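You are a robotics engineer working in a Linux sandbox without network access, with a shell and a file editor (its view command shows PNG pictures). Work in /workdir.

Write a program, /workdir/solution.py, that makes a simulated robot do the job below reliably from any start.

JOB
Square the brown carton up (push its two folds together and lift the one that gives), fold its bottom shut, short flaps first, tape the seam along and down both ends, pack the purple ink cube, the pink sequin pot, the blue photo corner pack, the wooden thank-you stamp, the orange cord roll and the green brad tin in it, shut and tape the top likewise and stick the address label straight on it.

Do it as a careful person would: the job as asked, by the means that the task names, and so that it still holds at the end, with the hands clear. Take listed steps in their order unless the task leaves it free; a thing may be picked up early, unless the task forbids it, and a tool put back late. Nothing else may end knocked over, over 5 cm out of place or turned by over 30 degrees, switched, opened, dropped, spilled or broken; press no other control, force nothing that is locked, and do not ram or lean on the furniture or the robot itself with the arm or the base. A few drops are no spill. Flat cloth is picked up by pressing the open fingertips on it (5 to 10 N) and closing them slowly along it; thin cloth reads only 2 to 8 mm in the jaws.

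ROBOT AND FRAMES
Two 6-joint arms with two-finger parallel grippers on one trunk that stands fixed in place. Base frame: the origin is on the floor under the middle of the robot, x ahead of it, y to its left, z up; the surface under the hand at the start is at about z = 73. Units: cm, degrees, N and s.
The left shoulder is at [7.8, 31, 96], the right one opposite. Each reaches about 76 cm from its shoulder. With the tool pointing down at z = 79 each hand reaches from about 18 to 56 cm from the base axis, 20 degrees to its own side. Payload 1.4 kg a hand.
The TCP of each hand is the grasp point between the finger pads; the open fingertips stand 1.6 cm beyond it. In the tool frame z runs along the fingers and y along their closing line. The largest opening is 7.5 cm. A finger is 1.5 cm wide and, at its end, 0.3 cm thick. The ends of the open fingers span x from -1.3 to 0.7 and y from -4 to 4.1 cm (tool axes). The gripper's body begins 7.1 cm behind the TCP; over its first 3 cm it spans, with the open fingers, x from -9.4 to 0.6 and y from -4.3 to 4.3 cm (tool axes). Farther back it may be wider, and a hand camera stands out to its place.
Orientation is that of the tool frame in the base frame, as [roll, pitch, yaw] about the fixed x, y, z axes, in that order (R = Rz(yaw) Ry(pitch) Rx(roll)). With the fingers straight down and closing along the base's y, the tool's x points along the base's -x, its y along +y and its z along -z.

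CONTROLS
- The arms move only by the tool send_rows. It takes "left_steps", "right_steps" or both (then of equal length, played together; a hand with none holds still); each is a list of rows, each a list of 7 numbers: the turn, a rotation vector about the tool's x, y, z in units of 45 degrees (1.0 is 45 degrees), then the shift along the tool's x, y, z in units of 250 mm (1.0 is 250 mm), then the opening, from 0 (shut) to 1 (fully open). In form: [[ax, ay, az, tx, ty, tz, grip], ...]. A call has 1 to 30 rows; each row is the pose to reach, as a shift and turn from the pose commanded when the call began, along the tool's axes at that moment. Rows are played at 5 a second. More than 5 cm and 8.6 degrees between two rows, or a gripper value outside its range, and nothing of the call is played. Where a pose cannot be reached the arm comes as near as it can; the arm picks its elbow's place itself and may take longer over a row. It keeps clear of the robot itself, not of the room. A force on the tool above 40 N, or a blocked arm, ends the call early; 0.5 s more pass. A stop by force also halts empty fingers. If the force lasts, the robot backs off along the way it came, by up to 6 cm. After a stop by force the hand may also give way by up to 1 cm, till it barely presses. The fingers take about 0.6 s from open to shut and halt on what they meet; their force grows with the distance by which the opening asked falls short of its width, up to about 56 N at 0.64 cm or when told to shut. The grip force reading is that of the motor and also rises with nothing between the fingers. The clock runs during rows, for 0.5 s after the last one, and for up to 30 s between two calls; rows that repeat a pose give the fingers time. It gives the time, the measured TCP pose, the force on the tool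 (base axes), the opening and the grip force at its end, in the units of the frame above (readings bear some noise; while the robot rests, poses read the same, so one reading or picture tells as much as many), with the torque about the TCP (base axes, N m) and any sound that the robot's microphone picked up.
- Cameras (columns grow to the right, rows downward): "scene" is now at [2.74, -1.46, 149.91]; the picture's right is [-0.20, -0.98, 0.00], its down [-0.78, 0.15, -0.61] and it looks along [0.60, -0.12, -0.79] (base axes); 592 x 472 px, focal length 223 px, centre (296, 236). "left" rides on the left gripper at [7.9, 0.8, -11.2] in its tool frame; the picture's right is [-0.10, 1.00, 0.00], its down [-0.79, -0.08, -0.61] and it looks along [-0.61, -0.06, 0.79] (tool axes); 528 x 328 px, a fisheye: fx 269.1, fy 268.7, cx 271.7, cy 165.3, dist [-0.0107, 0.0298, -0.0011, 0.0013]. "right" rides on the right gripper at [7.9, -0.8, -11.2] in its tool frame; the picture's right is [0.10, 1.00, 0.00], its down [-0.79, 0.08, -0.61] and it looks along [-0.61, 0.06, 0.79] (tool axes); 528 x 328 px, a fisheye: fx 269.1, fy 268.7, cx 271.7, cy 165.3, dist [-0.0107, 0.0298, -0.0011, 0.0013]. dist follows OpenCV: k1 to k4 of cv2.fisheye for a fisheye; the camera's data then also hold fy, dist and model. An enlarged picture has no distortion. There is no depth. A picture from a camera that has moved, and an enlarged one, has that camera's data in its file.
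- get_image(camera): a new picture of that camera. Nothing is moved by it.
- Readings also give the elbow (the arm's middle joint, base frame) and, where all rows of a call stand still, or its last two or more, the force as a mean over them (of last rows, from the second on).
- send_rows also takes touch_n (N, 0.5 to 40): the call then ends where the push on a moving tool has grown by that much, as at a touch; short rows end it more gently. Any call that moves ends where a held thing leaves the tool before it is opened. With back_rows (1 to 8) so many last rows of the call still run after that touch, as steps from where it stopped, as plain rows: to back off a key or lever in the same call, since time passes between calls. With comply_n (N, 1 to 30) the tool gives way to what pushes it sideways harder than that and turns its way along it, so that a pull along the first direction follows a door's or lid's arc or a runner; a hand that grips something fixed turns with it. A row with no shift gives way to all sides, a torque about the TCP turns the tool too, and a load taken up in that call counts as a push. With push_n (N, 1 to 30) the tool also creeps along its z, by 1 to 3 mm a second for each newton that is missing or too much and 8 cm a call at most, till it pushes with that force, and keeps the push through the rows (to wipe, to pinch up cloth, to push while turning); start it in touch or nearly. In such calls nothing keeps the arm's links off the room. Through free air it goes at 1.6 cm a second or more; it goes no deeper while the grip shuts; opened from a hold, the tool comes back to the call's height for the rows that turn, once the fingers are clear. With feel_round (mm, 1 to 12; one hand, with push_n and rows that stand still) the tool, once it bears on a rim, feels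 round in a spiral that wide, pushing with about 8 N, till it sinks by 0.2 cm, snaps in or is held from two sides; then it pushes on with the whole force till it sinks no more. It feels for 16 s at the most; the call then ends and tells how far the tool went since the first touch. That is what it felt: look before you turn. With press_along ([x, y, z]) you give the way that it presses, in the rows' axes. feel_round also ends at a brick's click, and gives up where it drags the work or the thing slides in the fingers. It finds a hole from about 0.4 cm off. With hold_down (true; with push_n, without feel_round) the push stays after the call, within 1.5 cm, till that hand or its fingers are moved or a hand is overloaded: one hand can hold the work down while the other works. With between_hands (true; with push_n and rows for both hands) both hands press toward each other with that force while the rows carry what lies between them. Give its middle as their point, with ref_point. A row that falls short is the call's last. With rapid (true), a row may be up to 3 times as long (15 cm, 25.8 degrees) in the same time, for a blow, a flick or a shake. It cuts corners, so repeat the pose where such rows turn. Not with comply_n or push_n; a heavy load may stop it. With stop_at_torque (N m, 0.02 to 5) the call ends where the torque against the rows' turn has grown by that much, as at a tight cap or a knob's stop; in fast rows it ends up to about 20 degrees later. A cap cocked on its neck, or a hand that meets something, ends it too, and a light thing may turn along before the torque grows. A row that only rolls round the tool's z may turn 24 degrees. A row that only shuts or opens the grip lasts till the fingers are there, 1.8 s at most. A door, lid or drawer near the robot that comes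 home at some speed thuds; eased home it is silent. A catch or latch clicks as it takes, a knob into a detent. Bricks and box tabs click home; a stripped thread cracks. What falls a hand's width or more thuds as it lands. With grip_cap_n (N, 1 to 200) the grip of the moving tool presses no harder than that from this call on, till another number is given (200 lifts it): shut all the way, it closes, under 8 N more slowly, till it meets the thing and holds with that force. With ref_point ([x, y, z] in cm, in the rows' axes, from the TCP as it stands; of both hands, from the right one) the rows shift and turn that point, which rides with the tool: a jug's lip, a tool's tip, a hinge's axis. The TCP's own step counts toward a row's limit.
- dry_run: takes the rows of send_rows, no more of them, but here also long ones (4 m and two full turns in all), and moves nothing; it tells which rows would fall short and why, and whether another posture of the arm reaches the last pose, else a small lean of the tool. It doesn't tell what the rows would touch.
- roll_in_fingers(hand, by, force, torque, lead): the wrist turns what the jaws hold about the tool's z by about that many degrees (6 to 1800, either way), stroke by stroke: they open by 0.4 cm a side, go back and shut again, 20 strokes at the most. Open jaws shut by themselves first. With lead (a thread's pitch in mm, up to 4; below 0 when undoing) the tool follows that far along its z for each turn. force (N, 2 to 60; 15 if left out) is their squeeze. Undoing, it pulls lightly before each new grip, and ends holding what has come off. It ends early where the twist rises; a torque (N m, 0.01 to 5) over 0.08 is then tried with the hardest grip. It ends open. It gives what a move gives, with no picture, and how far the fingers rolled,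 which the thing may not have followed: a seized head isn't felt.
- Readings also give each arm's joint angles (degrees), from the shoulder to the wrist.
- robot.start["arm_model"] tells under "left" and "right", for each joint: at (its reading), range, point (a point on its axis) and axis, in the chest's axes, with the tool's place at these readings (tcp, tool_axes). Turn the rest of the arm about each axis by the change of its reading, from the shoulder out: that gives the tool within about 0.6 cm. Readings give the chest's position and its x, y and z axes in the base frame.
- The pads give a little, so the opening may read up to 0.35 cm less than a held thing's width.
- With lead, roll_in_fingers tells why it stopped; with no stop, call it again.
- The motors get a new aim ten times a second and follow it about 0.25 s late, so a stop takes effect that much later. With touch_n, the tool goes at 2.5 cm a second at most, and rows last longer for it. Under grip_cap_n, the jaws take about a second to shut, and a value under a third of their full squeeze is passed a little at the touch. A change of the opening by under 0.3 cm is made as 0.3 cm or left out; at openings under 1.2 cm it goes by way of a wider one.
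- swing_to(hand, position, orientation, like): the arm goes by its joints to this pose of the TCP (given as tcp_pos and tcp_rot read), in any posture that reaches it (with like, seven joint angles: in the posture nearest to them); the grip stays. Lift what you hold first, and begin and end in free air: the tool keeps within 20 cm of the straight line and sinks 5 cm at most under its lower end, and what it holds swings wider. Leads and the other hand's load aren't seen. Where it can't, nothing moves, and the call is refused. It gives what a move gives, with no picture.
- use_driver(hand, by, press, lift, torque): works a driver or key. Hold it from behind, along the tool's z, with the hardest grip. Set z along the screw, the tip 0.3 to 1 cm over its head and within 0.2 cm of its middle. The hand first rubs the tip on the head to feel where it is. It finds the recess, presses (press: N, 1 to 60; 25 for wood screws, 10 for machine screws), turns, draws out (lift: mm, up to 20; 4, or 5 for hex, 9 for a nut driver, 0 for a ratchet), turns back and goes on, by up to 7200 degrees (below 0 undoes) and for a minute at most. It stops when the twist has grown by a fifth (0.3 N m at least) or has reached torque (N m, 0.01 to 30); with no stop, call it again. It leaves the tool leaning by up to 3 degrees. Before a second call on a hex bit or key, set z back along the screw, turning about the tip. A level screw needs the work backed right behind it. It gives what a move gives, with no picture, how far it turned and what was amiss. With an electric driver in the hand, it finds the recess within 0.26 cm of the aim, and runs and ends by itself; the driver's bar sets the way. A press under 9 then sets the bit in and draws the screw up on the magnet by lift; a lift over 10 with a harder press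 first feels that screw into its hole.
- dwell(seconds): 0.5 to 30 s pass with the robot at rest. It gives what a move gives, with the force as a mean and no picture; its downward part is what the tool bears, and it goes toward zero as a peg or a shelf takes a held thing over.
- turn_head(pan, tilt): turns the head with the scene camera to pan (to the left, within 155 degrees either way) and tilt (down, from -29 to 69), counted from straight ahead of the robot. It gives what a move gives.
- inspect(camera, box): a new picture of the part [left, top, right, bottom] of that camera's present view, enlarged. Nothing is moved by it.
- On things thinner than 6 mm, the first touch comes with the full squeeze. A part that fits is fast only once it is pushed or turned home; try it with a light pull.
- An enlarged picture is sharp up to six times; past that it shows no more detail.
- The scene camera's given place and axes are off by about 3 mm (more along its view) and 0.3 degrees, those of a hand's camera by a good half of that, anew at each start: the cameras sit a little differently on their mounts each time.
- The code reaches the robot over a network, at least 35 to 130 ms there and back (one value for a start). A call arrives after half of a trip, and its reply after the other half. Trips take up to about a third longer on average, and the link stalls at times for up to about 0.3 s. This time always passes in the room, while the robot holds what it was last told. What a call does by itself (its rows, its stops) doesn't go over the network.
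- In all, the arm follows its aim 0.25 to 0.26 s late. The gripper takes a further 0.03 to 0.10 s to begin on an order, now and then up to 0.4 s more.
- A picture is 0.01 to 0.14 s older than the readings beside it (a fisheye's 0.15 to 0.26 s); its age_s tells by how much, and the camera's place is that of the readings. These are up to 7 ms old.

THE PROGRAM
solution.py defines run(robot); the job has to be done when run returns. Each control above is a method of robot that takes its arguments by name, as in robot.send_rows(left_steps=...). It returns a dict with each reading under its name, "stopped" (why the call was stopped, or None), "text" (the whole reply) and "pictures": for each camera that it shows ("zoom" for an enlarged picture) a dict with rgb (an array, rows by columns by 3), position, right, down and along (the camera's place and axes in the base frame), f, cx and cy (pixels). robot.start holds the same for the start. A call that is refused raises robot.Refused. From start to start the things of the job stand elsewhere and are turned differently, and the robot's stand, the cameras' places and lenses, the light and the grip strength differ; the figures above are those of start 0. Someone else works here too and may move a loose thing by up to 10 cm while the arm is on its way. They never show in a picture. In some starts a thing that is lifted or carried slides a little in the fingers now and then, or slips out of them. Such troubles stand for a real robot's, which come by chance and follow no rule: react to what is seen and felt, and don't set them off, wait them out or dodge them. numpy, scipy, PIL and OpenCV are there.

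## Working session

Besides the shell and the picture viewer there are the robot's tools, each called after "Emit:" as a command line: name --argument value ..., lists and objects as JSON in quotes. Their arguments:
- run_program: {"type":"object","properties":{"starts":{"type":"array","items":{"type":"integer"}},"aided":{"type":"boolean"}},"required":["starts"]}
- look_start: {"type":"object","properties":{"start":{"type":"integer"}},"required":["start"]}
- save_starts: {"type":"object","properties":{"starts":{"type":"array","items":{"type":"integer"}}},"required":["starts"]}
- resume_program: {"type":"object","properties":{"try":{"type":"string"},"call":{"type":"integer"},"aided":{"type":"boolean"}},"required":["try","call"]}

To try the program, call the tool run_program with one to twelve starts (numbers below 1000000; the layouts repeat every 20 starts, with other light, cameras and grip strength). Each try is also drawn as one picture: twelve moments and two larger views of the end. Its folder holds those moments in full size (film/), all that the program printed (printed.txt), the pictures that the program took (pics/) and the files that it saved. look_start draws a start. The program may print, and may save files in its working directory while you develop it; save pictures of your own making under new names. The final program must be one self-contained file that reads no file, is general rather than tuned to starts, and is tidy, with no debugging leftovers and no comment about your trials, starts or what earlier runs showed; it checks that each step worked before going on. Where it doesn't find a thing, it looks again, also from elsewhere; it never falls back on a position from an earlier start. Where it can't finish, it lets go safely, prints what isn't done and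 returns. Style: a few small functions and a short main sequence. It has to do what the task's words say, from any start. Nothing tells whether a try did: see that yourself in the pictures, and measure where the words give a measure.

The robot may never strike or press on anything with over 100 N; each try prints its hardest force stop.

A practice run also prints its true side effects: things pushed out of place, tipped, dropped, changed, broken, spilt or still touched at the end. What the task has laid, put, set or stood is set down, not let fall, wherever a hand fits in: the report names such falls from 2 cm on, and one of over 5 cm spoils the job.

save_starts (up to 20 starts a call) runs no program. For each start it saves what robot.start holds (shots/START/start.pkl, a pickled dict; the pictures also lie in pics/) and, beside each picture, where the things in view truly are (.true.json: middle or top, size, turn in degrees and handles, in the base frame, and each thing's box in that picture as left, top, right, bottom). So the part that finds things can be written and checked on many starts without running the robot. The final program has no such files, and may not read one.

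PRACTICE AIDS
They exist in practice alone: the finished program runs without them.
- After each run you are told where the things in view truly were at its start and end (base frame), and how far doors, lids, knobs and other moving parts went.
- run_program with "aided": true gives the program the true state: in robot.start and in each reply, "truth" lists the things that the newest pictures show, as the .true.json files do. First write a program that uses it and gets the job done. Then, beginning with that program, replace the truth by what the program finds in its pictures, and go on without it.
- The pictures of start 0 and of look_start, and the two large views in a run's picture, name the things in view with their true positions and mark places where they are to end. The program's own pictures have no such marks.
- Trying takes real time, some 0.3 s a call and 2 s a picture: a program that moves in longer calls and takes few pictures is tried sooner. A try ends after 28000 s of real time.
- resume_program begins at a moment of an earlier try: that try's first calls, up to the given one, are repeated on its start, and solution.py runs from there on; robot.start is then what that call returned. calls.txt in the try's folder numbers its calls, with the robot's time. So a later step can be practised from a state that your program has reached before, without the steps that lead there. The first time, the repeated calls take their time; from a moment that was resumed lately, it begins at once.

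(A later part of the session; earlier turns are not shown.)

```bash
cd /workdir; cat box.py main.py
```

```text
from see import *


# ---------------------------------------------------------------- the carton

LONG, WIDE, HIGH, FLAP, CARD = 22.0, 15.0, 10.1, 7.5, .35
FLAT, LYING, BOTTOM_UP, LYING_TAPED, UPRIGHT = range(5)
OPEN, HALF_SHUT, SHUT = (0, 0, 0, 0), (0, 0, 90, 90), (90, 90, 90, 90)


class Carton:
    """The carton on the table: x runs away from the robot, y along its long walls, z up from the table."""

    def __init__(self, x, y, yaw, stance, flaps=OPEN, skew=0.0):
        self.foot, self.yaw, self.axes = vec(x, y, TABLE), yaw, rot(Z, yaw)
        self.stance, self.flaps, self.skew, self.progress = stance, flaps, skew, (stance, sum(flaps))
        self.rim = HIGH + FLAP * (stance == BOTTOM_UP)
        self.top = self.rim + .3

    def folded(self, flaps):
        return Carton(*self.foot[:2], self.yaw, self.stance, flaps)

    def toward(self, other, share):
        return Carton(*(self.foot + (other.foot - self.foot) * share)[:2], self.yaw + (other.yaw - self.yaw) * share, self.stance)

    def off(self, other):
        """How far it is from the other place: the distance, plus 0.4 cm for each degree."""
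        return np.linalg.norm(self.foot - other.foot) + .4 * abs(self.yaw - other.yaw)

    def at(self, x, y, z):
        return self.foot + self.axes @ vec(x, y, z)

    def box(self, low, high):
        low, high = vec(*low), vec(*high)
        return block(self.at(*(low + high) / 2), (high - low) / 2, self.axes)

    def blocks(self):
        """The room that the carton takes."""
        if self.stance == FLAT:
            return [self.box((-12.6, -26, 0), (12.6, 11, 1.2))]
        if self.stance in (LYING, LYING_TAPED):
            return [self.box((-12.6, -11.4, 0), (12.6 if self.stance == LYING else 5.4, 11.4, 15.7))]
        return [self.box((-7.9, -11.4, 0), (7.9, 11.4, self.top if self.flaps == SHUT else self.top + FLAP))]


def panels(stance, shapes):
    """Corners of the four walls and their flaps, hinge first, for rows of (x, y, yaw, skew, four flap angles)."""
    outward, reach = vec(-X, X, Y, -Y), vec(WIDE, WIDE, LONG, LONG)[:, None] / 2 + CARD
    along = np.cross(Z, outward) * (reach[::-1] - .2)
    low = FLAP if stance in (LYING, BOTTOM_UP) else .2
    rim = np.broadcast_to(outward * reach + (low + HIGH) * Z, (len(shapes), 4, 3))
    flaps = FLAP * (cos(shapes[:, 4:, None]) * Z - sin(shapes[:, 4:, None]) * outward)
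    quads = np.concatenate([np.stack([rim - along, rim + along, rim + along + way, rim - along + way], 2)
                            for way in (-(low + HIGH) * Z, flaps)], 1)
    quads[..., 1] += quads[..., 0] * sin(shapes[:, 3, None, None])
    if stance in (LYING, LYING_TAPED):
        quads = (quads - (low + HIGH / 2) * Z) @ rot(Y, 90) + (WIDE / 2 + CARD) * Z
    if stance == FLAT:
        quads = vec((-12.6, -25.9, .9), (-12.6, 10.9, .9), (12.6, 10.9, .9), (12.6, -25.9, .9))
    return quads @ rot(Z, -shapes[:, 2])[:, None] + (shapes[:, :3] * (1, 1, 0) + TABLE * Z)[:, None, None]


def in_sight(eye, points, quads):
    """Which points are hidden from the eye by none of the quadrangles."""
    sides = np.stack(np.broadcast_arrays((quads[:, 1] - quads[:, 0]), quads[:, 3] - quads[:, 0], unit(points - eye)[:, None]), -1)
    u, v, depth = np.moveaxis((np.linalg.pinv(sides) @ (points[:, None] - quads[:, 0])[..., None])[..., 0], -1, 0)
    return ~((np.abs(u - .5) < .51) & (np.abs(v - .5) < .51) & (depth > .7)).any(1)


def find_carton(picture, guess, reach, table):
    """The carton near the guess, and how well its edges fit those in the picture that border on something warmer than the table."""
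    light, warmth, _ = shades(picture)
    brown = np.maximum(np.clip((warmth - table - .03) / .08, 0, 1), np.clip((light - 5.1) * 2, 0, .6))
    eye, shape = picture["position"], vec(*guess.foot[:2], guess.yaw, 0, *guess.flaps)
    edges = [(panel, side, (side + 1) % 4, t) for panel in range(8) for side in range(4)
             if side or panel > 3 and guess.flaps[panel - 4] > 45
             for t in np.linspace(.12, .88, 4 if side % 2 else 9 - panel % 4 // 2 * 3)]
    if guess.stance == FLAT:
        edges = [(0, side, (side + 1) % 4, t) for side in range(4) for t in np.linspace(.05, .95, 12)]

    def outline(shapes, chosen):
        quads, (panel, first, last) = panels(guess.stance, shapes), chosen[:, :3].T.astype(int)
        ways = quads[:, panel, last] - quads[:, panel, first]
        return quads[:, panel, first] + ways * chosen[:, 3:], ways

    for band, spread, count in ((1.6, (reach, reach, 3 * reach, 0, 0, 0, 0, 0), 1300 + 2 * reach ** 3),
                                (.9, (1, 1, 4, 8, 20, 20, 20, 20), 1000)):
        chosen = np.array(edges)
        chosen = chosen[in_sight(eye, outline(shape[None], chosen)[0][0], panels(guess.stance, shape[None])[0])]

        def score(shapes, coarseness):
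            points, ways = outline(shapes, chosen)
            across = unit(np.cross(ways, points - eye)) * band * coarseness
            pixels = project(picture, np.stack([points - across, points + across]))
            steps = [np.diff(sample(image, pixels), axis=0)[0] / size for image, size in ((light, .5), (warmth, .13))]
            fits = np.tanh(np.hypot(*steps)) * (.2 + .8 * sample(brown, pixels).max(0))
            return fits.mean(1) - np.abs(shapes[:, 3:] - (0, *guess.flaps)).sum(1) * 3e-4

        shape, fit = search(score, shape, spread, count, 16)
    return Carton(*shape[:3], guess.stance, guess.flaps, shape[3]), fit


# ---------------------------------------------------------------- what all steps share

class Job:
    """The arms, the head camera and what is known of the table."""

    def __init__(self, robot):
        self.arms, self.tries = Arms(robot), 0

    def look_round(self):
        for hand in HANDS:
            self.arms.travel(hand, forward(hand, PARK[hand])[:2], 1, [block((50, 0, TABLE - 10), (100, 100, 20))])
        for pan, tilt in ((-15, 55), (-25, 50), (-5, 60)):
            self.eye = Eye(self.arms, pan, tilt)
            try:
                self.room = Room(self.eye.look(corners(vec(48, -15, TABLE), (32, 55, 0))))
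                self.gun_home = self.room.gun
                return self.locate(Carton(self.room.edge + 18, -17, 0, FLAT), reach=18)
            except Failed as failure:
                print("Looking again:", failure)
        raise Failed("the things of the job are not all in view")

    def see_carton(self, guesses, reach):
        """The carton, as the one of these guesses that fits a new picture best, or None."""
        places = [corners(middle, half + (reach / 2 + 2, reach / 2 + 2, 1), axes) for guess in guesses for middle, half, axes, _ in guess.blocks()]
        picture = self.eye.look(np.concatenate(places))
        found = [find_carton(picture, guess, reach, self.room.warmth) for guess in guesses]
        carton, fit = max(found, key=lambda each: each[1])
        seen(carton, picture, guesses, [f for _, f in found])
        return carton if fit > .52 else None

    def locate(self, *guesses, reach=12):
        carton = self.see_carton(guesses, reach) or self.see_carton(guesses, 22)
        if not carton:
            raise Failed("the carton is not in view")
        self.carton = carton

    def confirm(self):
        """See that the carton has stayed where it was while the hands came."""
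        carton = self.see_carton([self.carton], 12)
        if carton and carton.off(self.carton) > 3.5:
            raise Failed("the carton has been moved")

    def locate_gun(self):
        for middle, half in ((self.room.gun[0] + 3 * Z, (24, 22, 3)), (vec(48, -25, TABLE), (32, 55, 0))):
            gun = find_gun(self.eye.look(corners(middle, half)))
            if gun:
                self.room.gun = gun
                return gun
        raise Failed("the tape gun is not in view")

    def blocks(self):
        return self.room.blocks() + self.carton.blocks()

    def travel(self, hand, goal, grip):
        self.arms.travel(hand, goal, grip, self.blocks())

    def park(self, *hands):
        for hand in hands or HANDS:
            goal = forward(hand, PARK[hand])[:2]
            if np.linalg.norm(self.arms.aim[hand][0] - goal[0]) > 1:
                self.travel(hand, goal, self.arms.grip[hand])

    def lying_place(self):
        """Where the carton can lean to the left, and the left hand gets at its near end."""
        carton = self.carton
        return Carton(np.clip(carton.foot[0], max(42, self.room.edge + 12), 51), -22.5, np.clip(carton.yaw, -10, 0), LYING)

    def middle_place(self, stance):
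        """Where both hands reach into the carton."""
        far = max(0, self.room.edge - 32)
        return Carton(41 + 1.1 * far, -15.5 + .2 * far, 3 * far, stance)

    def taping_place(self, stance):
        """Where the right arm passes the left one with the gun."""
        return Carton(max(42, self.room.edge + 11), -18.5, 37, stance, HALF_SHUT)

    def packing_place(self):
        """Where the right hand fits into the carton either way round."""
        return Carton(max(42, self.room.edge + 10), -25, 7, UPRIGHT)
from cal import *


# ---------------------------------------------------------------- the job

def let_go(job):
    """Ease the hands off what they touch, put the gun down and park them."""
    arms = job.arms
    for hand in HANDS:
        p, axes = arms.pose(hand)
        grip = arms.grip[hand] if arms.load[hand] else max(arms.grip[hand], .3)
        if np.linalg.norm(p - forward(hand, PARK[hand])[0]) > 3:
            arms.play({hand: [(p, axes, grip)] * 3 + [(p - 2 * axes @ Z + 2 * Z, axes), (p - 3 * axes @ Z + 5 * Z, axes)]}, 1.5)
    job.park("left")
    if not job.room.gun_there:
        lay_gun(job)
    job.park("right")


def attempt(job, step, *arguments):
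    """Do a step and park the hands; whether it went through."""
    stage(step.__name__)
    try:
        step(job, *arguments)
        job.park()
        return True
    except Failed as failure:
        print(f"A setback in {step.__name__}: {failure}")
        note("SETBACK", failure)
        let_go(job)
        return False


def change(job, step, goal, *others, within=np.inf):
    """Repeat a step until the carton is seen to be as its goal."""
    job.tries = 0
    while job.carton.progress < goal.progress or job.carton.off(goal) > within + 1.5 * job.tries:
        if job.tries == 5:
            raise Failed(f"{step.__name__} does not work")
        before = job.carton
        attempt(job, step, goal)
        job.locate(goal, before, *others)
        job.tries += 1


def prepare(job):
    job.look_round()
    stage("calibrate")
    calibrate(job)
    stage("move_gun")
    move_gun(job, gun_stand(job))
    job.locate(job.carton)


def set_up(job):
    change(job, square_up, job.lying_place())
    change(job, stand_up, job.middle_place(BOTTOM_UP))


def fold_and_tape(job):
    fold_long_flaps(job)
    stage("hold")
    hold_seam(job)
    stage("gun")
    take_gun(job, WORKING_GRIP)
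    stage("tape")
    tape_seam(job)
    lay_gun(job)


def seal(job):
    """Shut the carton's upper end, short flaps first, and tape it."""
    stance, job.first_end = job.carton.stance, 0
    change(job, slide, job.middle_place(stance), within=6)
    change(job, fold_short_flaps, job.carton.folded(HALF_SHUT))
    change(job, slide, job.taping_place(stance), within=3)
    for job.tries in range(4):
        done = attempt(job, fold_and_tape)
        job.locate(job.carton.folded(SHUT), job.carton.folded(HALF_SHUT))
        if done and seam_is_taped(job):
            return
    raise Failed("the seam is not taped")


def turn_over(job):
    lying = Carton(*job.carton.at(0, 3, 0)[:2], job.carton.yaw + 5, LYING_TAPED)
    change(job, quarter_turn, lying, Carton(*lying.foot[:2], lying.yaw, UPRIGHT))
    change(job, quarter_turn, job.packing_place())
    change(job, slide, job.packing_place(), within=6)


def pack_all(job):
    items = ITEMS
    for slots in (SLOTS, [MIDDLE_SLOT] * 6):
        for item, slot in zip(items, slots):
            if not any(attempt(job, pack, item, slot) for _ in range(2)):
                raise Failed(f"the {item.name} is not packed")
        items = left_behind(job)
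    if items:
        raise Failed(f"the {items[0].name} is not packed")
    job.arms.play({hand: [job.arms.aim[hand]] for hand in HANDS}, grip_cap_n=200)
    job.room.packed = True
    job.locate(job.carton)


def tidy_up(job):
    move_gun(job, job.gun_home)


STEPS = (("find the things", prepare), ("square the carton up", set_up), ("shut and tape the bottom", seal), ("turn the carton over", turn_over),
         ("pack the items", pack_all), ("shut and tape the top", seal), ("stick the label on", stick_label), ("put the tape gun back", tidy_up))


def run(robot):
    job = Job(robot)
    watch(job)
    for i, (_, step) in enumerate(STEPS):
        try:
            stage(step.__name__)
            step(job)
        except Failed as failure:
            print(f"Stopped, because {failure}. Not done:", "; ".join(name for name, _ in STEPS[i:]))
            with contextlib.suppress(Failed, AttributeError):
                let_go(job)
                tidy_up(job)
            return
    print("The carton is packed, taped and labelled.")
```

```bash
cd /workdir; cat job.py
```

```text
from box import *


# ---------------------------------------------------------------- squaring the carton up

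TIP = vec(-.25, 0, 1.6)
CORNER = vec(.5, 0, 1.6)
PAD = vec(.5, -3.75, 1.6)
FOLD_TIPS = {"left": CORNER, "right": PAD}


def placed(point, axes, at):
    """The tool pose that puts the tool's point `at` on this point."""
    return point - axes @ at, axes


def fold(angle, inward=0.0):
    """Where the right fold is, from the middle of the lowest wall, when the walls stand at this angle."""
    return vec(0, -LONG / 2 - (WIDE - inward) * cos(angle), CARD + (WIDE - inward) * sin(angle))


def left_of_fold(carton, x=0, lean=35, pitch=30):
    return [placed(carton.at(x, y, 0), tool(carton.yaw, -lean, pitch), CORNER) for y in (12.3, 11)]


def stand_tips(job, goals):
    """Stand the fingertips on the table in these poses (position, axes, grip); the heights that they read there."""
    arms = job.arms
    for hand, (p, axes, grip) in goals.items():
        job.travel(hand, (p + 6 * Z, axes), grip)
    job.confirm()
    arms.play({hand: [(p + 1.3 * Z, axes)] for hand, (p, axes, _) in goals.items()}, 2)
    arms.settle({hand: (p + .9 * Z, axes) for hand, (p, axes, _) in goals.items()}, .25)
    return {hand: arms.touch_down(hand, FOLD_TIPS[hand]) for hand in goals}


def make_room(job):
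    """Push the flat carton to the right, if the left hand cannot lean beside it."""
    arms, carton, blocks = job.arms, job.carton, job.room.blocks()

    def poses(lean, pitch, roll):
        return [placed(carton.at(0, y, z), tool(carton.yaw, -lean, pitch, roll), TIP) for y, z in ((12.4 + roll / 130, 0), (4, 0), (4, 4))]

    if hardship("left", [left_of_fold(carton)], 0, blocks, room=2)[0] > 0:
        start, end, _ = poses(*easiest("left", ((-8, 0, 8, 16), range(10, 61, 4), (0, 90)), poses, 0, blocks,
                                       lambda lean, pitch, roll: abs(lean - 8) + pitch / 5 + roll / 9))
        stand_tips(job, {"left": (*start, 0)})
        for by in (.65 * Z, end[0] - start[0], 4 * Z):
            arms.shift(1, left=by)
        job.locate(Carton(*carton.at(0, -7.3, 0)[:2], carton.yaw, FLAT))


def take_folds(job):
    """Stand a fingertip beside each fold of the flat carton; the heights that they read on the table."""
    carton, blocks = job.carton, job.room.blocks()

    def left(*slant):
        return left_of_fold(carton, *slant)

    def right(x, lean, pitch):
        axes = tool(carton.yaw, lean, pitch)
        poses = [placed(carton.at(x, 0, 0) + carton.axes @ shift, axes, PAD) for shift in (-27.2 * Y, fold(14), fold(90), fold(145))]
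        return poses + [braced("right", *poses[1], (19 * carton.axes @ Y, PAD))]

    places = 0, -2, 2, -3.5, 3.5
    first = easiest("left", (places, (35, 28), (20, 30, 40)), left, 0, blocks, lambda x, lean, pitch: abs(x) * 2 - lean + abs(pitch - 30) / 5)
    second = easiest("right", (places, (20, 16, 12), (20, 30, 40, 50)), right, 1, blocks, lambda x, lean, pitch: abs(x) * 2 - lean * 2 + pitch / 3)
    return stand_tips(job, {"left": (*left(*first)[0], 0), "right": (*right(*second)[0], 1)})


def meet_folds(job, heights):
    """Bring the fingertips against the folds at these heights; the right hand's pose at the touch."""
    arms, along = job.arms, job.carton.axes @ Y

    def errors():
        return {hand: np.clip(heights[hand] - arms.point(hand, at)[2], -.5, 1) * Z for hand, at in FOLD_TIPS.items()}

    def lag():
        p, axes = arms.aim["right"]
        return (p + axes @ PAD - arms.point("right", PAD)) @ along

    for _ in range(3):
        arms.shift(**errors())
    arms.shift(.5, left=-1.3 * along, right=.4 * along + errors()["right"])
    arms.shift(left=errors()["left"] - .5 * Z, right=.7 * errors()["right"])
    free = lag()
    for _ in range(10):
        arms.shift(right=.4 * along + .7 * errors()["right"] * (lag() - free < .25))
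        note("meet", lag() - free, arms.point("right", PAD)[2] - heights["right"], arms.force("right"), arms.force("left"))
        if lag() - free > .6:
            return arms.aim["right"][0] - (lag() - free) * along, arms.aim["right"][1]
    raise Failed("the fingers do not meet the folds")


def moved_with(pose, old, new):
    """A hand's pose after it has gone along with the carton from an old place to a new one."""
    turn = new.axes @ old.axes.T
    return new.foot + turn @ (pose[0] - old.foot), turn @ pose[1]


def pushing(carton, touch, angle, force):
    """The right hand's pose that pushes on its fold when the walls stand at this angle."""
    return braced("right", touch[0] + carton.axes @ (fold(angle) - fold(2)), touch[1], (force * carton.axes @ Y, PAD))


def pop_open(job, touch):
    """Push the folds together while lifting the right one."""
    arms, carton = job.arms, job.carton
    path = [pushing(carton, touch, angle, np.interp(angle, (2, 6, 11, 17, 35, 55), (2, 7, 19, 19, 10, 6))) for angle in range(4, 65, 3)]
    for part in (path[:3], path[3:6], path[6:12], path[12:]):
        arms.play({"right": part}, 1.5, 3)
        note(wall_angle(), arms.force("right"), arms.force("left"), arms.point("right", PAD)[2])
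    span = np.linalg.norm(arms.point("right", PAD) - arms.point("left", CORNER))
    note("span", span)
    if span > 34.5 or arms.force("right") @ carton.axes @ Y > -2:
        arms.play({"right": [pushing(carton, touch, angle, force) for angle, force in ((40, 2), (20, 3), (8, 3), (6, -1))]}, 1.5, 3)
        raise Failed("the carton does not open")


def carry_open(job, touch, goal):
    """Take the half open carton to the goal between the fingertips, raising its walls to past upright."""
    arms, start = job.arms, job.carton
    arms.shift(1.5, left=2 * Z)
    foot, paths = arms.aim["left"], {"left": [], "right": []}
    for share in np.linspace(0, 1, 11)[1:]:
        place = start.toward(goal, min(1, share * 1.25))
        paths["left"].append(moved_with((foot[0] + share * Z, foot[1]), start, place))
        paths["right"].append(pushing(place, moved_with((touch[0] - .3 * share * Z, touch[1]), start, place), 64 + 34 * share, 6))
    arms.play(paths, 1.5, 3)
    show(arms, "98", "right", at=PAD); state()
    for _ in range(4):
        if arms.force("right")[2] < 5:
            arms.shift(right=-.25 * Z)
    show(arms, "press", "right", at=PAD); state()
    arms.shift(left=arms.aim["left"][1] @ vec(0, 0, -8) + 6 * Z)
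    job.carton = goal
    job.park("left")


def lean_over(job, start, end):
    """With a fingertip bearing on the top of the lying carton, lean its walls from start to end and let them back."""
    arms, carton, step = job.arms, job.carton, 4.5
    axes, lowest = arms.aim["right"][1], arms.point("right", PAD)[2] - WIDE * (sin(start) - sin(end))
    way_back = []
    for angle in np.arange(start, end + 3 * step, step):
        wall = carton.axes @ vec(0, -cos(angle), sin(angle))
        way_back.insert(0, (arms.aim["right"][0] + wall * (1 + abs(end - angle) / 40), axes))
        easing = np.clip((arms.force("right") @ wall - 7) / 25, -.2, .5)
        arms.shift(right=carton.axes @ (fold(angle + step) - fold(angle)) + easing * wall)
        note("lean", angle + step, wall_angle(), arms.force("right"), arms.point("right", PAD)[2] - lowest)
        if arms.point("right", PAD)[2] < lowest + .35 or angle > 115 and np.linalg.norm(arms.force("right")) > 12:
            break
    arms.call("dwell", seconds=30)
    state()
    arms.play({"right": way_back + [(way_back[-1][0] + 4 * Z, axes)]}, 1.5)


def square_up(job, goal):
    """Open the flat carton into a tube, and bend its creases so far that they spring back to square."""
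    make_room(job)
    floor = take_folds(job)
    touch = meet_folds(job, {"left": floor["left"] + .2, "right": floor["right"] + (1, .85, 1.15)[job.tries % 3]})
    pop_open(job, touch)
    carry_open(job, touch, goal)
    lean_over(job, 95, 134)


# ---------------------------------------------------------------- turning the carton over

HEEL = vec(-1, 0, 1.6)
MIDDLE = {BOTTOM_UP: FLAP + HIGH / 2, LYING_TAPED: CARD + WIDE / 2, UPRIGHT: (CARD + HIGH) / 2}
SQUEEZE = 9.0


def cone(spread, swing):
    """A tool that points to the right, but for a spread toward ahead (swing 0) or down (swing 90)."""
    slant = vec(cos(swing), 0, -sin(swing))
    z, x = sin(spread) * slant - cos(spread) * Y, cos(spread) * slant + sin(spread) * Y
    return np.column_stack([x, np.cross(z, x), z])


def stand_up(job, goal):
    """Pinch the upper flap of the carton's open end, lift it, and roll the carton onto its other end as goal."""
    arms, carton, blocks = job.arms, job.carton, job.room.blocks()
    height, depth = 1.5 * CARD + WIDE, MIDDLE[goal.stance] + HIGH / 2
    first = carton.at(-HIGH / 2, 0, height)
    rolling = [goal.at(*(rot(Y, tilt) @ vec(-depth, 0, height) - (WIDE / 2 + CARD) * X)) for tilt in (65, 72, 78, 84, 90)]
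    top = TABLE + np.hypot(depth, height) + 1.3
    hinges = [first]
    for t, rise in ((.15, .4), (.3, .75), (.5, 1), (.75, 1), (1, .9)):
        hinges.append((first + (rolling[0] - first) * t) * (1, 1, 0) + Z * (first[2] + (top - first[2]) * rise))
    hinges += rolling
    yaws = np.interp(range(11), (0, 5), (carton.yaw, goal.yaw))

    def poses(spread, swing, y):
        swings = np.interp(range(11), (0, 2, 5, 6, 10), (swing, swing + 5, 76, 77, 86))
        path = [placed(hinge + rot(Z, yaw) @ (rot(Y, angle) @ vec(-4.3, y, 0)), rot(Z, yaw) @ cone(spread, angle), TIP)
                for hinge, yaw, angle in zip(hinges, yaws, swings)]
        edge, slant = carton.at(-HIGH / 2 - FLAP, y, height + .7), carton.axes @ rot(Y, swing) @ X
        return [placed(edge + deep * slant, path[0][1], TIP) for deep in (-3, 3.2)] + path

    path = poses(*easiest("left", ((40, 50, 60, 70), (20, 28, 36), (0, 2.5, 5)), poses, .8, blocks,
                          lambda spread, swing, y: abs(spread - 50) / 5 + swing / 2 + y))
    job.travel("left", path[0], .8)
    arms.settle({"left": path[0]}, .3)
    sag = arms.aim["left"][0] - path[0][0]
    path = [(p + sag, axes) for p, axes in path]
    arms.play({"left": path[1:2]}, 1.5)
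    arms.play({"left": [(*path[1], .4), (*path[2], .1), (*path[2], 0), (*path[2], 0)]}, 1)
    note(arms.opening("left")); state()
    for part in (path[3:5], path[5:8], path[8:9], path[9:]):
        arms.play({"left": part}, 1.5, 4)
        note(arms.force("left")); state()
    p, axes = path[-1]
    arms.play({"left": [(p, axes, .5), (p + goal.axes @ vec(-.8, 0, .6), axes, .9),
                        (p + goal.axes @ vec(-1, 1, 1.2), axes, .9), (p + goal.axes @ vec(-.8, 4, 6), axes, .9)]}, 1.5)
    state()
    job.carton = goal


def quarter_turn(job, goal):
    """Take the taped carton between two fingertips, off its middle, so that it swings over as it is lifted."""
    arms, carton, blocks = job.arms, job.carton, job.room.blocks()
    spot = vec(-4.5, 0, -.2) if carton.stance == BOTTOM_UP else vec(-4, 0, -.2)
    start, end = carton.at(*spot + MIDDLE[carton.stance] * Z), goal.at(*rot(Y, 90) @ spot + MIDDLE[goal.stance] * Z)
    top = TABLE + np.hypot(start[2] - TABLE, end[2] - TABLE) + 1.8
    way = [start, start + 1.5 * Z, start * (1, 1, 0) + (top - 2) * Z]
    way += [(start + (end - 5 * goal.axes @ X - start) * t) * (1, 1, 0) + top * Z for t in (.2, .6, 1)]
    way += [end + goal.axes @ vec(x, 0, z) for x, z in ((-3, top - 2 - end[2]), (-1, 2), (-.4, 1), (0, .4), (0, -.2))]
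    frames = rot(Z, np.interp(range(len(way)), (2, 5), (carton.yaw, goal.yaw)))

    def holding(hand, depth, lean, pitch):
        return [placed(p + axes @ Y * SIDE[hand] * (LONG / 2 + CARD - depth), axes @ tool(0, -SIDE[hand] * lean, pitch),
                       CORNER if pitch > 0 else HEEL) for p, axes in zip(way, frames)]

    slants = {hand: easiest(hand, ((45, 55, 65), (-25, -12, 12, 25, 38, 50)), lambda *slant: holding(hand, 0, *slant) + holding(hand, -4, *slant),
                            0, blocks, lambda lean, pitch: abs(pitch) / 3 + abs(lean - 55) / 5) for hand in HANDS}

    def squeeze(depth, i, force):
        arms.play({hand: [braced(hand, *holding(hand, depth, *slants[hand])[i], (-SIDE[hand] * force * frames[i] @ Y, TIP))]
                   for hand in HANDS}, 1, 3)
        note(round(depth, 1), arms.force("left"), arms.force("right"), *[(arms.point(h, TIP) - way[i]) @ frames[i] for h in HANDS], brief(), *extra(arms.reading))
        return (arms.force("left") - arms.force("right")) @ frames[i] @ Y / 2

    for hand in HANDS:
        job.travel(hand, holding(hand, -4, *slants[hand])[0], 0)
    squeeze(-1.5, 0, 0)
    for depth in np.arange(0, 2.1, .4):
        if squeeze(depth, 0, 2) > 3:
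            break
    for i in (0, *range(len(way))):
        push = squeeze(depth, i, SQUEEZE)
        if push < 3 or i > 7 and (arms.force("left") + arms.force("right"))[2] > 7:
            break
        depth += np.clip((SQUEEZE - push) / 15, -.3, .3)
    squeeze(depth, i, 0)
    squeeze(-4, i, 0)
    job.carton = goal


def slide(job, goal):
    """Pinch the near long flap and slide the carton over the table to the goal."""
    arms, carton = job.arms, job.carton

    def poses(lean, y):
        places = [carton.toward(goal, share) for share in (0, 0, .25, .5, .75, 1, 1)]
        return [placed(place.at(-(WIDE + CARD) / 2, y, place.rim + FLAP + z), tool(place.yaw, -lean, 0, 90), TIP)
                for place, z in zip(places, (3, *[-3] * 5, 3))]

    path = poses(*easiest("left", ((20, 30, 40), (0, 3, 6)), poses, .8, job.room.blocks(), lambda lean, y: lean / 5 + y))
    job.travel("left", path[0], .8)
    arms.settle({"left": path[0]}, .3)
    sag = arms.aim["left"][0] - path[0][0]
    path = [(p + sag, axes) for p, axes in path]
    arms.play({"left": path[1:2]}, 1.5)
    arms.play({"left": [(*path[1], grip) for grip in (.5, .3, .15, 0, 0)]})
    arms.play({"left": path[2:-1]}, 1, 3)
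    arms.jaws(left=.6)
    arms.play({"left": path[-1:]}, 1.5)
    job.carton = goal


# ---------------------------------------------------------------- shutting an end

def on_flap(hinge, outward, angle, radius):
    """A point on the outer face of a flap that is folded by this angle."""
    return hinge + (CARD * cos(angle) - radius * sin(angle)) * outward + (radius * cos(angle) + CARD * sin(angle)) * Z


def fold_short_flaps(job, goal):
    """Fold both short flaps in as far as they go and hold them there, so that they spring back to level."""
    arms, carton, blocks = job.arms, job.carton, job.room.blocks()
    rim = carton.rim
    long_flaps = [carton.box((s * 7.7 - .2, -11, 0), (s * 7.7 + .2, 11, rim + FLAP)) for s in (1, -1)]

    def arc(hand, pitch, angles=(-18, 90, 135)):
        outward = SIDE[hand] * carton.axes @ Y
        axes = tool(carton.yaw, -30 * SIDE[hand], pitch, 90 * SIDE[hand])
        return [placed(on_flap(carton.at(0, SIDE[hand] * LONG / 2, rim - CARD), outward, angle, 5.6), axes, TIP) for angle in angles]

    pitch = {hand: easiest(hand, ((0, 4, 8, 12, 16),), lambda pitch: arc(hand, pitch), .6, blocks + long_flaps,
                           lambda pitch: pitch * 2, room=1)[0] for hand in HANDS}
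    for hand in HANDS:
        job.travel(hand, arc(hand, pitch[hand], [-35])[0], .6)
    offsets = {hand: np.zeros(3) for hand in HANDS}
    for angle in (-20, -10, 0, 6, 12, 18, 24, 32, 40, 50, 60, 70, 80, 90, 100, 110, 118, 125, 130, 135, 140):
        arms.track({hand: arc(hand, pitch[hand], [angle])[0] for hand in HANDS}, dict.fromkeys(HANDS, TIP), offsets)
        if angle > 85 and angle % 10 == 0 and angle not in range(100, 135): note(angle, arms.force("left"), arms.force("right"), offsets["left"], offsets["right"]); state()
        if max(np.linalg.norm(arms.force(hand)) for hand in HANDS) > 14:
            if angle < 120:
                raise Failed("the short flaps do not fold")
            break
    arms.call("dwell", seconds=20)
    arms.play({hand: arc(hand, pitch[hand], range(120, 29, -15)) for hand in HANDS}, 2)
    arms.shift(left=3 * Z, right=3 * Z)
    job.carton = goal


def fold_long_flaps(job):
    """Fold both long flaps down by the fingers' sloping sides, and leave the fingers lying across the seam."""
    arms, carton = job.arms, job.carton

    def pose(hand, angle, axes, above=0):
        slope = min(26 if hand == "left" else 50, 90 - angle)
        x = (WIDE + CARD) / 2 - FLAP * sin(angle) + 2.1 * cos(slope)
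        z = carton.top + FLAP * cos(angle) - 2.1 * sin(slope) + above
        return placed(carton.at(SIDE[hand] * x, SIDE[hand] * 2.5, z), axes, HEEL)

    def right(lean, pitch):
        return [pose("right", angle, tool(carton.yaw, lean, pitch), 3) for angle in (-10, 90)]

    axes = {"left": tool(carton.yaw, -48, 0, 168), "right": tool(carton.yaw, *easiest(
        "right", ((0, 8, 16), range(-8, 13, 4)), right, 0, job.room.blocks(), lambda lean, pitch: 2.5 * abs(pitch + 4) - lean))}

    def poses(angle, above=0):
        lead = np.interp(angle, (15, 35, 70, 90), (0, 4, 4, 0))
        return {hand: pose(hand, angle + lead * (hand == "right"), axes[hand], above) for hand in HANDS}

    for hand, goal in poses(-10, 3).items():
        job.travel(hand, goal, 0)
    tips, offsets = dict.fromkeys(HANDS, HEEL), dict.fromkeys(HANDS, np.zeros(3))
    arms.track(poses(-10, 1.5), tips, offsets)
    for angle in (-10, -4, 1, 6, 11, 16, 21, 27, 34, 41, 47, 53, 60, 68, 76, 83, 88, 90):
        before = dict(offsets)
        arms.track(poses(angle), tips, offsets)
        for hand in HANDS:
            if angle > (55 if hand == "left" else 0):
                x, _, z = (arms.point(hand, HEEL) - carton.at(0, 0, carton.top)) @ carton.axes
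                reached = min(angle, max(40, heading(vec(z, (WIDE + CARD) / 2 - SIDE[hand] * x))))
                flap = carton.axes @ vec(-SIDE[hand] * sin(reached), 0, cos(reached))
                excess = arms.force(hand) @ flap - np.interp(angle, (0, 10, 25, 60, 90), (5, 11, 11, 4, 2))
                outward = (offsets[hand] - before[hand]) @ flap
                offsets[hand] = offsets[hand] + flap * (min(max(outward, excess / 14), .5) - outward)
        note(angle, *[arms.force(h) @ carton.axes for h in HANDS], *[(arms.point(h, HEEL) - poses(angle)[h][0] - axes[h] @ HEEL) @ carton.axes for h in HANDS], brief())
        if max(np.linalg.norm(arms.force(hand)) for hand in HANDS) > 25:
            if angle < 80:
                raise Failed("the long flaps do not fold")
            break
    job.carton = carton.folded(SHUT)
```

```bash
cd /workdir; cat tape.py; cat dj.py tdev.py t4.py mk.sh
```

```text
from job import *


# ---------------------------------------------------------------- the tape gun

WORKING_GRIP, GRIP_PLACE = rot(Y, -18) @ DOWN @ rot(Z, 180), vec(-5.2, -1.7, 2.7)
GUN_PARTS = ((3.7, .85, 5.8), (13.5, -4.5, 2.8), (-10, -1.7, 1.8), (-14, -1.7, 1.8))
FIRST_TILT, FAR_TILT = 12, -44


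def in_hand(point, grip=WORKING_GRIP):
    """A point of the gun in the frame of the tool that holds it."""
    return grip.T @ (point - GRIP_PLACE)


def at_gun(gun, grip):
    """The right hand's poses above the handle of a lying gun and round it."""
    origin, axes = gun
    return [(origin + axes @ (GRIP_PLACE - back * grip @ Z), axes @ grip) for back in (6, 0)]


def take_gun(job, grip):
    """Take the gun by its handle, close to the roll, and lift it."""
    arms = job.arms
    for _ in range(4):
        above, down = at_gun(job.locate_gun(), grip)
        job.travel("right", above, .8)
        arms.settle({"right": above})
        if arms.shift(1.5, right=down[0] - above[0], touch_n=15):
            arms.jaws(right=0)
        note("gun", arms.opening("right"), arms.force("right"), thing("tape gun"), job.room.gun[0], heading(job.room.gun[1] @ X))
        if arms.holds("right") and arms.opening("right") < 2.7 and arms.shift(1, right=4 * Z) and arms.shift(1.5, right=4 * Z):
            job.gun_grip, job.room.gun_there = grip, False
            arms.load["right"] = [(*in_hand(vec(x, y, 2.85), grip), radius) for x, y, radius in GUN_PARTS]
            return
        arms.jaws(right=.8)
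        arms.shift(right=5 * Z)
        job.park("right")
    raise Failed("the tape gun does not come into the hand")


def lay_gun(job):
    """Put the gun down at its place, if it is still in the hand, and see where it lies."""
    arms = job.arms
    above, (p, axes) = at_gun(job.room.gun, job.gun_grip)
    job.travel("right", (p + 8 * Z, axes), 0)
    if arms.holds("right"):
        arms.play({"right": [(p + 2.5 * Z, axes)]}, 1.5)
        arms.play({"right": [(p, axes)]}, .5, touch_n=15)
        arms.jaws(right=.7)
        arms.play({"right": [above]}, 1.5)
    job.room.gun_there, arms.load["right"] = True, ()
    job.park("right")
    job.locate_gun()


def move_gun(job, goal):
    """Set the gun elsewhere on the table, by a grip that leaves the wrist room to turn."""
    def poses(pitch):
        return at_gun(job.room.gun, tool(pitch=pitch)) + at_gun(goal, tool(pitch=pitch))

    for _ in range(4):
        if np.linalg.norm(job.room.gun[0] - goal[0]) < 2.5 and turn_between(job.room.gun[1], goal[1]) < 10:
            return
        take_gun(job, tool(pitch=easiest("right", ((18, 24, 30, 36),), poses, .8, job.blocks()[:1], lambda pitch: pitch / 3)[0]))
        job.room.gun = goal
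        lay_gun(job)
    raise Failed("the tape gun does not get to its place")


def gun_stand(job):
    """A free place where the wrist can take the gun by the working grip."""
    things = [job.room.card, *job.taping_place(LYING).blocks(), *job.carton.blocks()]

    def gun(x, y, yaw):
        return vec(job.room.edge + x, y, TABLE), rot(Z, yaw)

    def poses(*place):
        return at_gun(gun(*place), WORKING_GRIP) + at_gun(gun(*place), tool(pitch=24))

    def crowding(*place):
        origin, axes = gun(*place)
        parts = np.array(GUN_PARTS)
        return max(0, 9 - clearance(origin + parts * (1, 1, 0) @ axes.T + 3 * Z, parts[:, 2], things)) * 8 + abs(place[1] + 64)

    return gun(*easiest("right", (range(8, 21, 3), range(-68, -47, 2), range(25, 61, 5)), poses, .8, BODY, crowding))


# ---------------------------------------------------------------- taping

def press_top(job, spot, axes, force, grips=(0, 0)):
    """Come down on a spot of the carton's top with the first grip, and press the left fingertips on it with the second."""
    arms, carton = job.arms, job.carton
    p, _ = placed(carton.at(*spot, carton.top), axes, CORNER)
    job.travel("left", (p + (3 + 5 * grips[0]) * Z, axes), grips[0])
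    arms.play({"left": [(p + 1.5 * Z, axes)]}, 1.5)
    arms.settle({"left": (p + 1.5 * Z, axes)})
    arms.jaws(left=grips[1])
    p, push = arms.aim["left"][0] - 1.5 * Z, 0
    for _ in range(8):
        arms.play({"left": [braced("left", p, axes, (-push * Z, CORNER))]}, 1)
        note("press", push, arms.aim["left"][0] - p, arms.point("left", CORNER) - carton.at(*spot, carton.top), arms.force("left"), brief())
        if abs(arms.force("left")[2] - force) < 2:
            break
        push += np.clip(.7 * (force - arms.force("left")[2]), -5, 7)
    if abs(arms.point("left", CORNER)[2] - TABLE - carton.top) > 1.3:
        raise Failed("the long flaps do not lie flat")


def release(job, by):
    arms = job.arms
    p, axes = arms.pose("left")
    arms.play({"left": [(p + Z, axes), (p + by, axes)]}, 1.5)


def hold_seam(job):
    """While the right finger keeps its flap down, set the left fingertips astride the seam; then free the right hand."""
    arms, carton = job.arms, job.carton
    release(job, carton.axes @ vec(0, 3, 5))

    def poses(y, twist, lean):
        return [placed(carton.at(0, y, carton.top + z), tool(carton.yaw + twist, -lean, 0, 90), CORNER) for z in (0, 3, 7)]

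    blocks = job.blocks() + arm_blocks("right", [arms.pose("right")], spare=2)
    best = easiest("left", ((5.5, 7), (0, 10, 20, 30), range(34, 63, 4)), poses, .6, blocks, lambda y, twist, lean: y * 3 + twist / 3 + lean / 4)
    press_top(job, (0, best[0]), poses(*best)[0][1], 22, (.75, .35))
    p, axes = arms.aim["right"]
    arms.play({"right": [(p + carton.axes @ vec(-1, -3, 4), rot(Y, -15) @ axes)]}, 1.5)
    job.park("right")
    job.carton = job.see_carton([carton], 2) or carton


def gun_pose(carton, y, z, tilt, roller=in_hand(ROLLER), grip=WORKING_GRIP):
    """The right hand's pose for the roller's middle at y and z over the seam, the gun's nose tilted ahead."""
    axes = carton.axes @ rot(X, tilt) @ np.column_stack([-Z, -Y, -X]) @ grip
    return placed(carton.at(0, y, carton.top + z), axes, roller)


def steady(job):
    """Hold the carton down by its far flap, beside the way that the right arm takes to the left end."""
    carton = job.carton
    way = [gun_pose(carton, *station) for station in
           ((-2, 1.25, FIRST_TILT), (4, 1.25, -15), (10, 1.25, FAR_TILT), (14, 2, FAR_TILT), (12.6, -5, FAR_TILT), (12.6, -5, -24), (15.6, 4, -38))]
    blocks = job.blocks() + [carton.box((-3, -11, 0), (3, 14, 30))] + arm_blocks("right", way, spare=4)

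    def poses(y, azimuth, elevation, roll):
        pose = placed(carton.at(5.5, y, carton.top + .2), tool(azimuth, 0, 90 - elevation, roll), TIP)
        return [pose, braced("left", *pose, (-18 * Z, CORNER))]

    options = (3, 6, 8.5), range(-140, -49, 10), range(20, 61, 8), range(-180, 180, 30)
    best = easiest("left", options, poses, 0, blocks, lambda y, azimuth, elevation, roll: -elevation / 5 + y / 3, room=2)
    press_top(job, (5.5, best[0]), poses(*best)[0][1], 18)


class Roller:
    """The gun's roller, led along the seam with a chosen force, which the soft arm's stretch provides."""

    def __init__(self, job):
        self.job, self.arms = job, job.arms
        self.at, self.grip, self.sag, self.rips = in_hand(ROLLER), WORKING_GRIP, np.zeros(3), 0
        self.aside = (0, .7, -.7)[job.tries % 3] * job.carton.axes @ X

    def look(self):
        """See where the gun truly is, for the wrist's readings are some degrees off."""
        p, axes = self.arms.pose("right")
        gun_axes = axes @ self.grip.T
        origin = p + axes @ self.at - gun_axes @ ROLLER
        picture = self.job.eye.look(corners(origin + gun_axes @ vec(7, -1, 2.85), (11, 9, 6), gun_axes))
        try:
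            origin, gun_axes = find_held_gun(picture, origin, gun_axes)
        finally:
            seen_gun(self, picture, origin, gun_axes)
        self.at, self.grip = (origin + gun_axes @ ROLLER - p) @ axes, gun_axes.T @ axes

    def go(self, y, z, tilt, push=(0, 0), drag=(0, 0)):
        """Go to y and z over the seam; how far from there the roller came to rest, in the carton's axes."""
        arms, carton = self.arms, self.job.carton
        p, axes = gun_pose(carton, y, z, tilt, self.at, self.grip)
        p, push, drag = p + self.aside, carton.axes @ vec(0, *push), carton.axes @ vec(0, *drag)
        pose = braced("right", p + self.sag, axes, (push + drag, self.at), (4.2 * Z, in_hand(vec(2, .3, 2.85))))
        if not arms.play({"right": [pose]}, 1.2, 5) or not arms.holds("right"):
            raise Failed("the tape gun was stopped or lost")
        error = arms.point("right", self.at) - p - axes @ self.at
        across = push * (error @ push) / max(push @ push, 1e-6)
        if np.linalg.norm(across) < 1.5:
            self.sag = self.sag - np.clip(.6 * (error - across), -.5, .5)
        self.rips += arms.heard("rip")
        note(round(y, 1), round(z, 1), "err", error @ carton.axes, "true", true_roller(self), "F", ((arms.force("right") + 4.2 * Z) @ carton.axes).round(), *extra(arms.reading), brief()[:32])
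        return error @ carton.axes


def tape_seam(job):
    """Run the gun up the right end, along the seam and down the left end, and cut the tape."""
    roller, end = Roller(job), LONG / 2 + CARD + ROLLER_RADIUS
    job.travel("right", gun_pose(job.carton, -14.5, 3, FIRST_TILT), 0)
    roller.go(-15, 2, FIRST_TILT)
    roller.look()
    for y, push in ((-15, 0), (-14, 0), (-end, 2), (-end, 5)):
        error = roller.go(y, -4.8, FIRST_TILT, (push, 0))
    roller.at = roller.at - error[1] * job.carton.axes @ Y @ job.arms.pose("right")[1]
    for z in np.arange(-4.8, -.4, .8):
        roller.go(-end, z, FIRST_TILT, (6, 0))
    job.first_end += roller.rips
    if job.first_end < 2:
        roller.go(-15, z, FIRST_TILT)
        raise Failed("the tape does not take on the carton's end")
    for y, z, push in ((-end, 0, (2, 0)), (-end, 2.8, (0, 0)), (-9.8, 2.8, (0, 0)), (-9.8, 1.25, (0, -3)), (-9.8, 1.25, (0, -7))):
        roller.go(y, z, FIRST_TILT, push, (.7, 0))
    for y in np.arange(-8.6, -1, 1.4):
        roller.go(y, 1.25, FIRST_TILT, (0, -7), (1.5, 0))
    release(job, job.carton.axes @ vec(0, 6, 5))
    steady(job)
    for y in np.arange(-.6, 10.5, 1.2):
        roller.go(y, 1.25, np.interp(y, (-2, 10), (FIRST_TILT, FAR_TILT)), (0, -7), (1.5, 0))
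    for y, z, push in ((10.8, 1.25, (0, -2)), (11.5, 2.2, (0, 0)), (14, 2, (0, 0)), (14, -.7, (0, 0)), (end, -.7, (-3, 0)), (end, -.7, (-6, 0))):
        roller.go(y, z, FAR_TILT, push)
    for z in np.arange(-1.4, -5.1, -.7):
        roller.go(end, z, FAR_TILT, (-6, 0))
    for tilt in range(FAR_TILT + 4, -20, 4):
        roller.go(end, z, tilt, (-6, 0))
        if job.arms.heard("snap"):
            break
    for y, z in ((end + .5, z), (end + 3, z), (end + 3, 4)):
        roller.go(y, z, FAR_TILT + 6)
    release(job, job.carton.axes @ vec(3, 3, 4))


def seam_is_taped(job):
    """Whether tape shows all along the seam and down the end that faces the head."""
    carton = job.carton
    picture = job.eye.look(corners(carton.at(0, 0, carton.top), (12, 14, 5), carton.axes))
    line = [(y, 0) for y in np.arange(-10, 10.1)] + [(LONG / 2 + CARD, z) for z in (-1.3, -2.2, -3.1)]
    warmth = sample(shades(picture)[1], project(picture, np.array([[carton.at(x, y, carton.top + z) for x in (0, -5, 5)] for y, z in line])))
    note("tape seen", (warmth[:, 0] - warmth[:, 1:].mean(1)) * 10)
    return (warmth[:, 0] - warmth[:, 1:].mean(1) > .25).all()
from main import *
def true_carton(stance):
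    T=TRUTH['_now']; t=T['brown carton']; yaw=wrap(t['yaw']+90,180); C=rot(Z,yaw)
    o=np.array(t['centre'])+(C@rot(Y,90*max(0,stance-1))@[0,0,7.65] if stance else 0)
    return Carton(o[0],o[1],yaw,stance)
def keep(name,*a): pickle.dump((*a,TRUTH.get('_now')),open(f'{name}{CALLS[0]}.pkl','wb'))
def seen(c,picture,guesses,fits):
    T=TRUTH.get('_now',{}); e=''; guess=guesses[int(np.argmax(fits))]
    if 'brown carton' in T: t=true_carton(c.stance); e=vec(*(c.foot-t.foot)[:2],c.yaw-t.yaw); state()
    note('carton',c.progress,c.foot[:2],c.yaw,'skew',float(c.skew),'fit',(np.array(fits)*100).round(),'moved',vec(*(c.foot-guess.foot)[:2],c.yaw-guess.yaw),'err',e)
    pickle.dump(dict(pic=picture,truth=T,stance=c.stance,flaps=tuple(guess.flaps),guess=(*guess.foot[:2],guess.yaw)),open(f'look{CALLS[0]}.pkl','wb'))
def true_roller(r):
    T=TRUTH.get('_now',{})
    if 'teal tape gun' not in T or 'brown carton' not in T: return ''
    o,R=true_gun(T['teal tape gun'],r.arms.pose('right')[1]@r.grip.T); c=true_carton(r.job.carton.stance)
    return (o+R@ROLLER-c.at(0,0,c.top))@c.axes
def seen_gun(r,picture,origin,axes):
    c=r.job.carton; note('roller seen',(origin+axes@ROLLER-c.at(0,0,c.top))@c.axes,'true',true_roller(r))
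    pickle.dump(dict(pic=picture,pose=r.arms.pose('right'),truth=TRUTH.get('_now')),open(f'gun{CALLS[0]}.pkl','wb'))
def watch(job): LAST['job']=job
def resumed(robot,run,call):
    """a Job as it was at that call of that run"""
    d=glob.glob(f'/workdir/runs/{run}_start{start_no()}')[0]; A=pickle.load(open(d+'/aims.pkl','rb'))
    aim,grip,blob,trim=A[call]; TRIM.update(trim); job=Job(robot); watch(job); CALLS[0]=call; AIMS.update({k:v for k,v in A.items() if k<=call})
    TRUTH['_now']={t['name']:t for t in robot.start.get('truth') or []}
    c,room,job.arms.load,rest=pickle.loads(blob); job.__dict__.update(rest); job.arms.aim,job.arms.grip=dict(aim),dict(grip)
    job.room=Room.__new__(Room); job.room.__dict__=room; job.carton=Carton(*c)
    job.eye=Eye.__new__(Eye); job.eye.arms=job.arms; job.eye.whole=pickle.load(open(d+'/whole.pkl','rb')); pickle.dump(job.eye.whole,open('whole.pkl','wb'))
    return job
from dj import *
def brief():
    T=TRUTH.get('_now',{}); t=T.get('brown carton',{})
    return f"C{t.get('centre')} {t.get('yaw')} {t.get('tilt')} "+' '.join(f"{k.split()[2][0]}{t['now']:.0f}" for k,t in T.items() if 'flap' in k and k.split()[2] in('front','back') and t['now']>5)
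def thing(word):
    return ' '.join(f"{t.get('centre')} yaw {t.get('yaw')} tilt {t.get('tilt')} z {t.get('foot_top_z')}" for k,t in TRUTH.get('_now',{}).items() if word in k)
from tdev import *
import traceback
_run=run
def run(robot):
    try: _run(robot)
    except Exception as e:
        note(traceback.format_exc()); print('CRASH',STAGE[0],CALLS[0],repr(e))
    pickle.dump(AIMS,open('aims.pkl','wb'))
    print('calls',CALLS[0],'wall',round(time.time()-T0),'cpu',round(time.process_time()))
#!/bin/bash
cat core.py aid.py cam.py see.py box.py job.py tape.py items.py label.py cal.py main.py dj.py tdev.py "$@" | grep -v '^from \(base\|dev\|col\|core\|aid\|cam\|see\|job\|box\|tape\|items\|label\|cal\|main\|tdev\|dj\) import' > /workdir/solution.py; cd /workdir; python3 -c "import solution"
```

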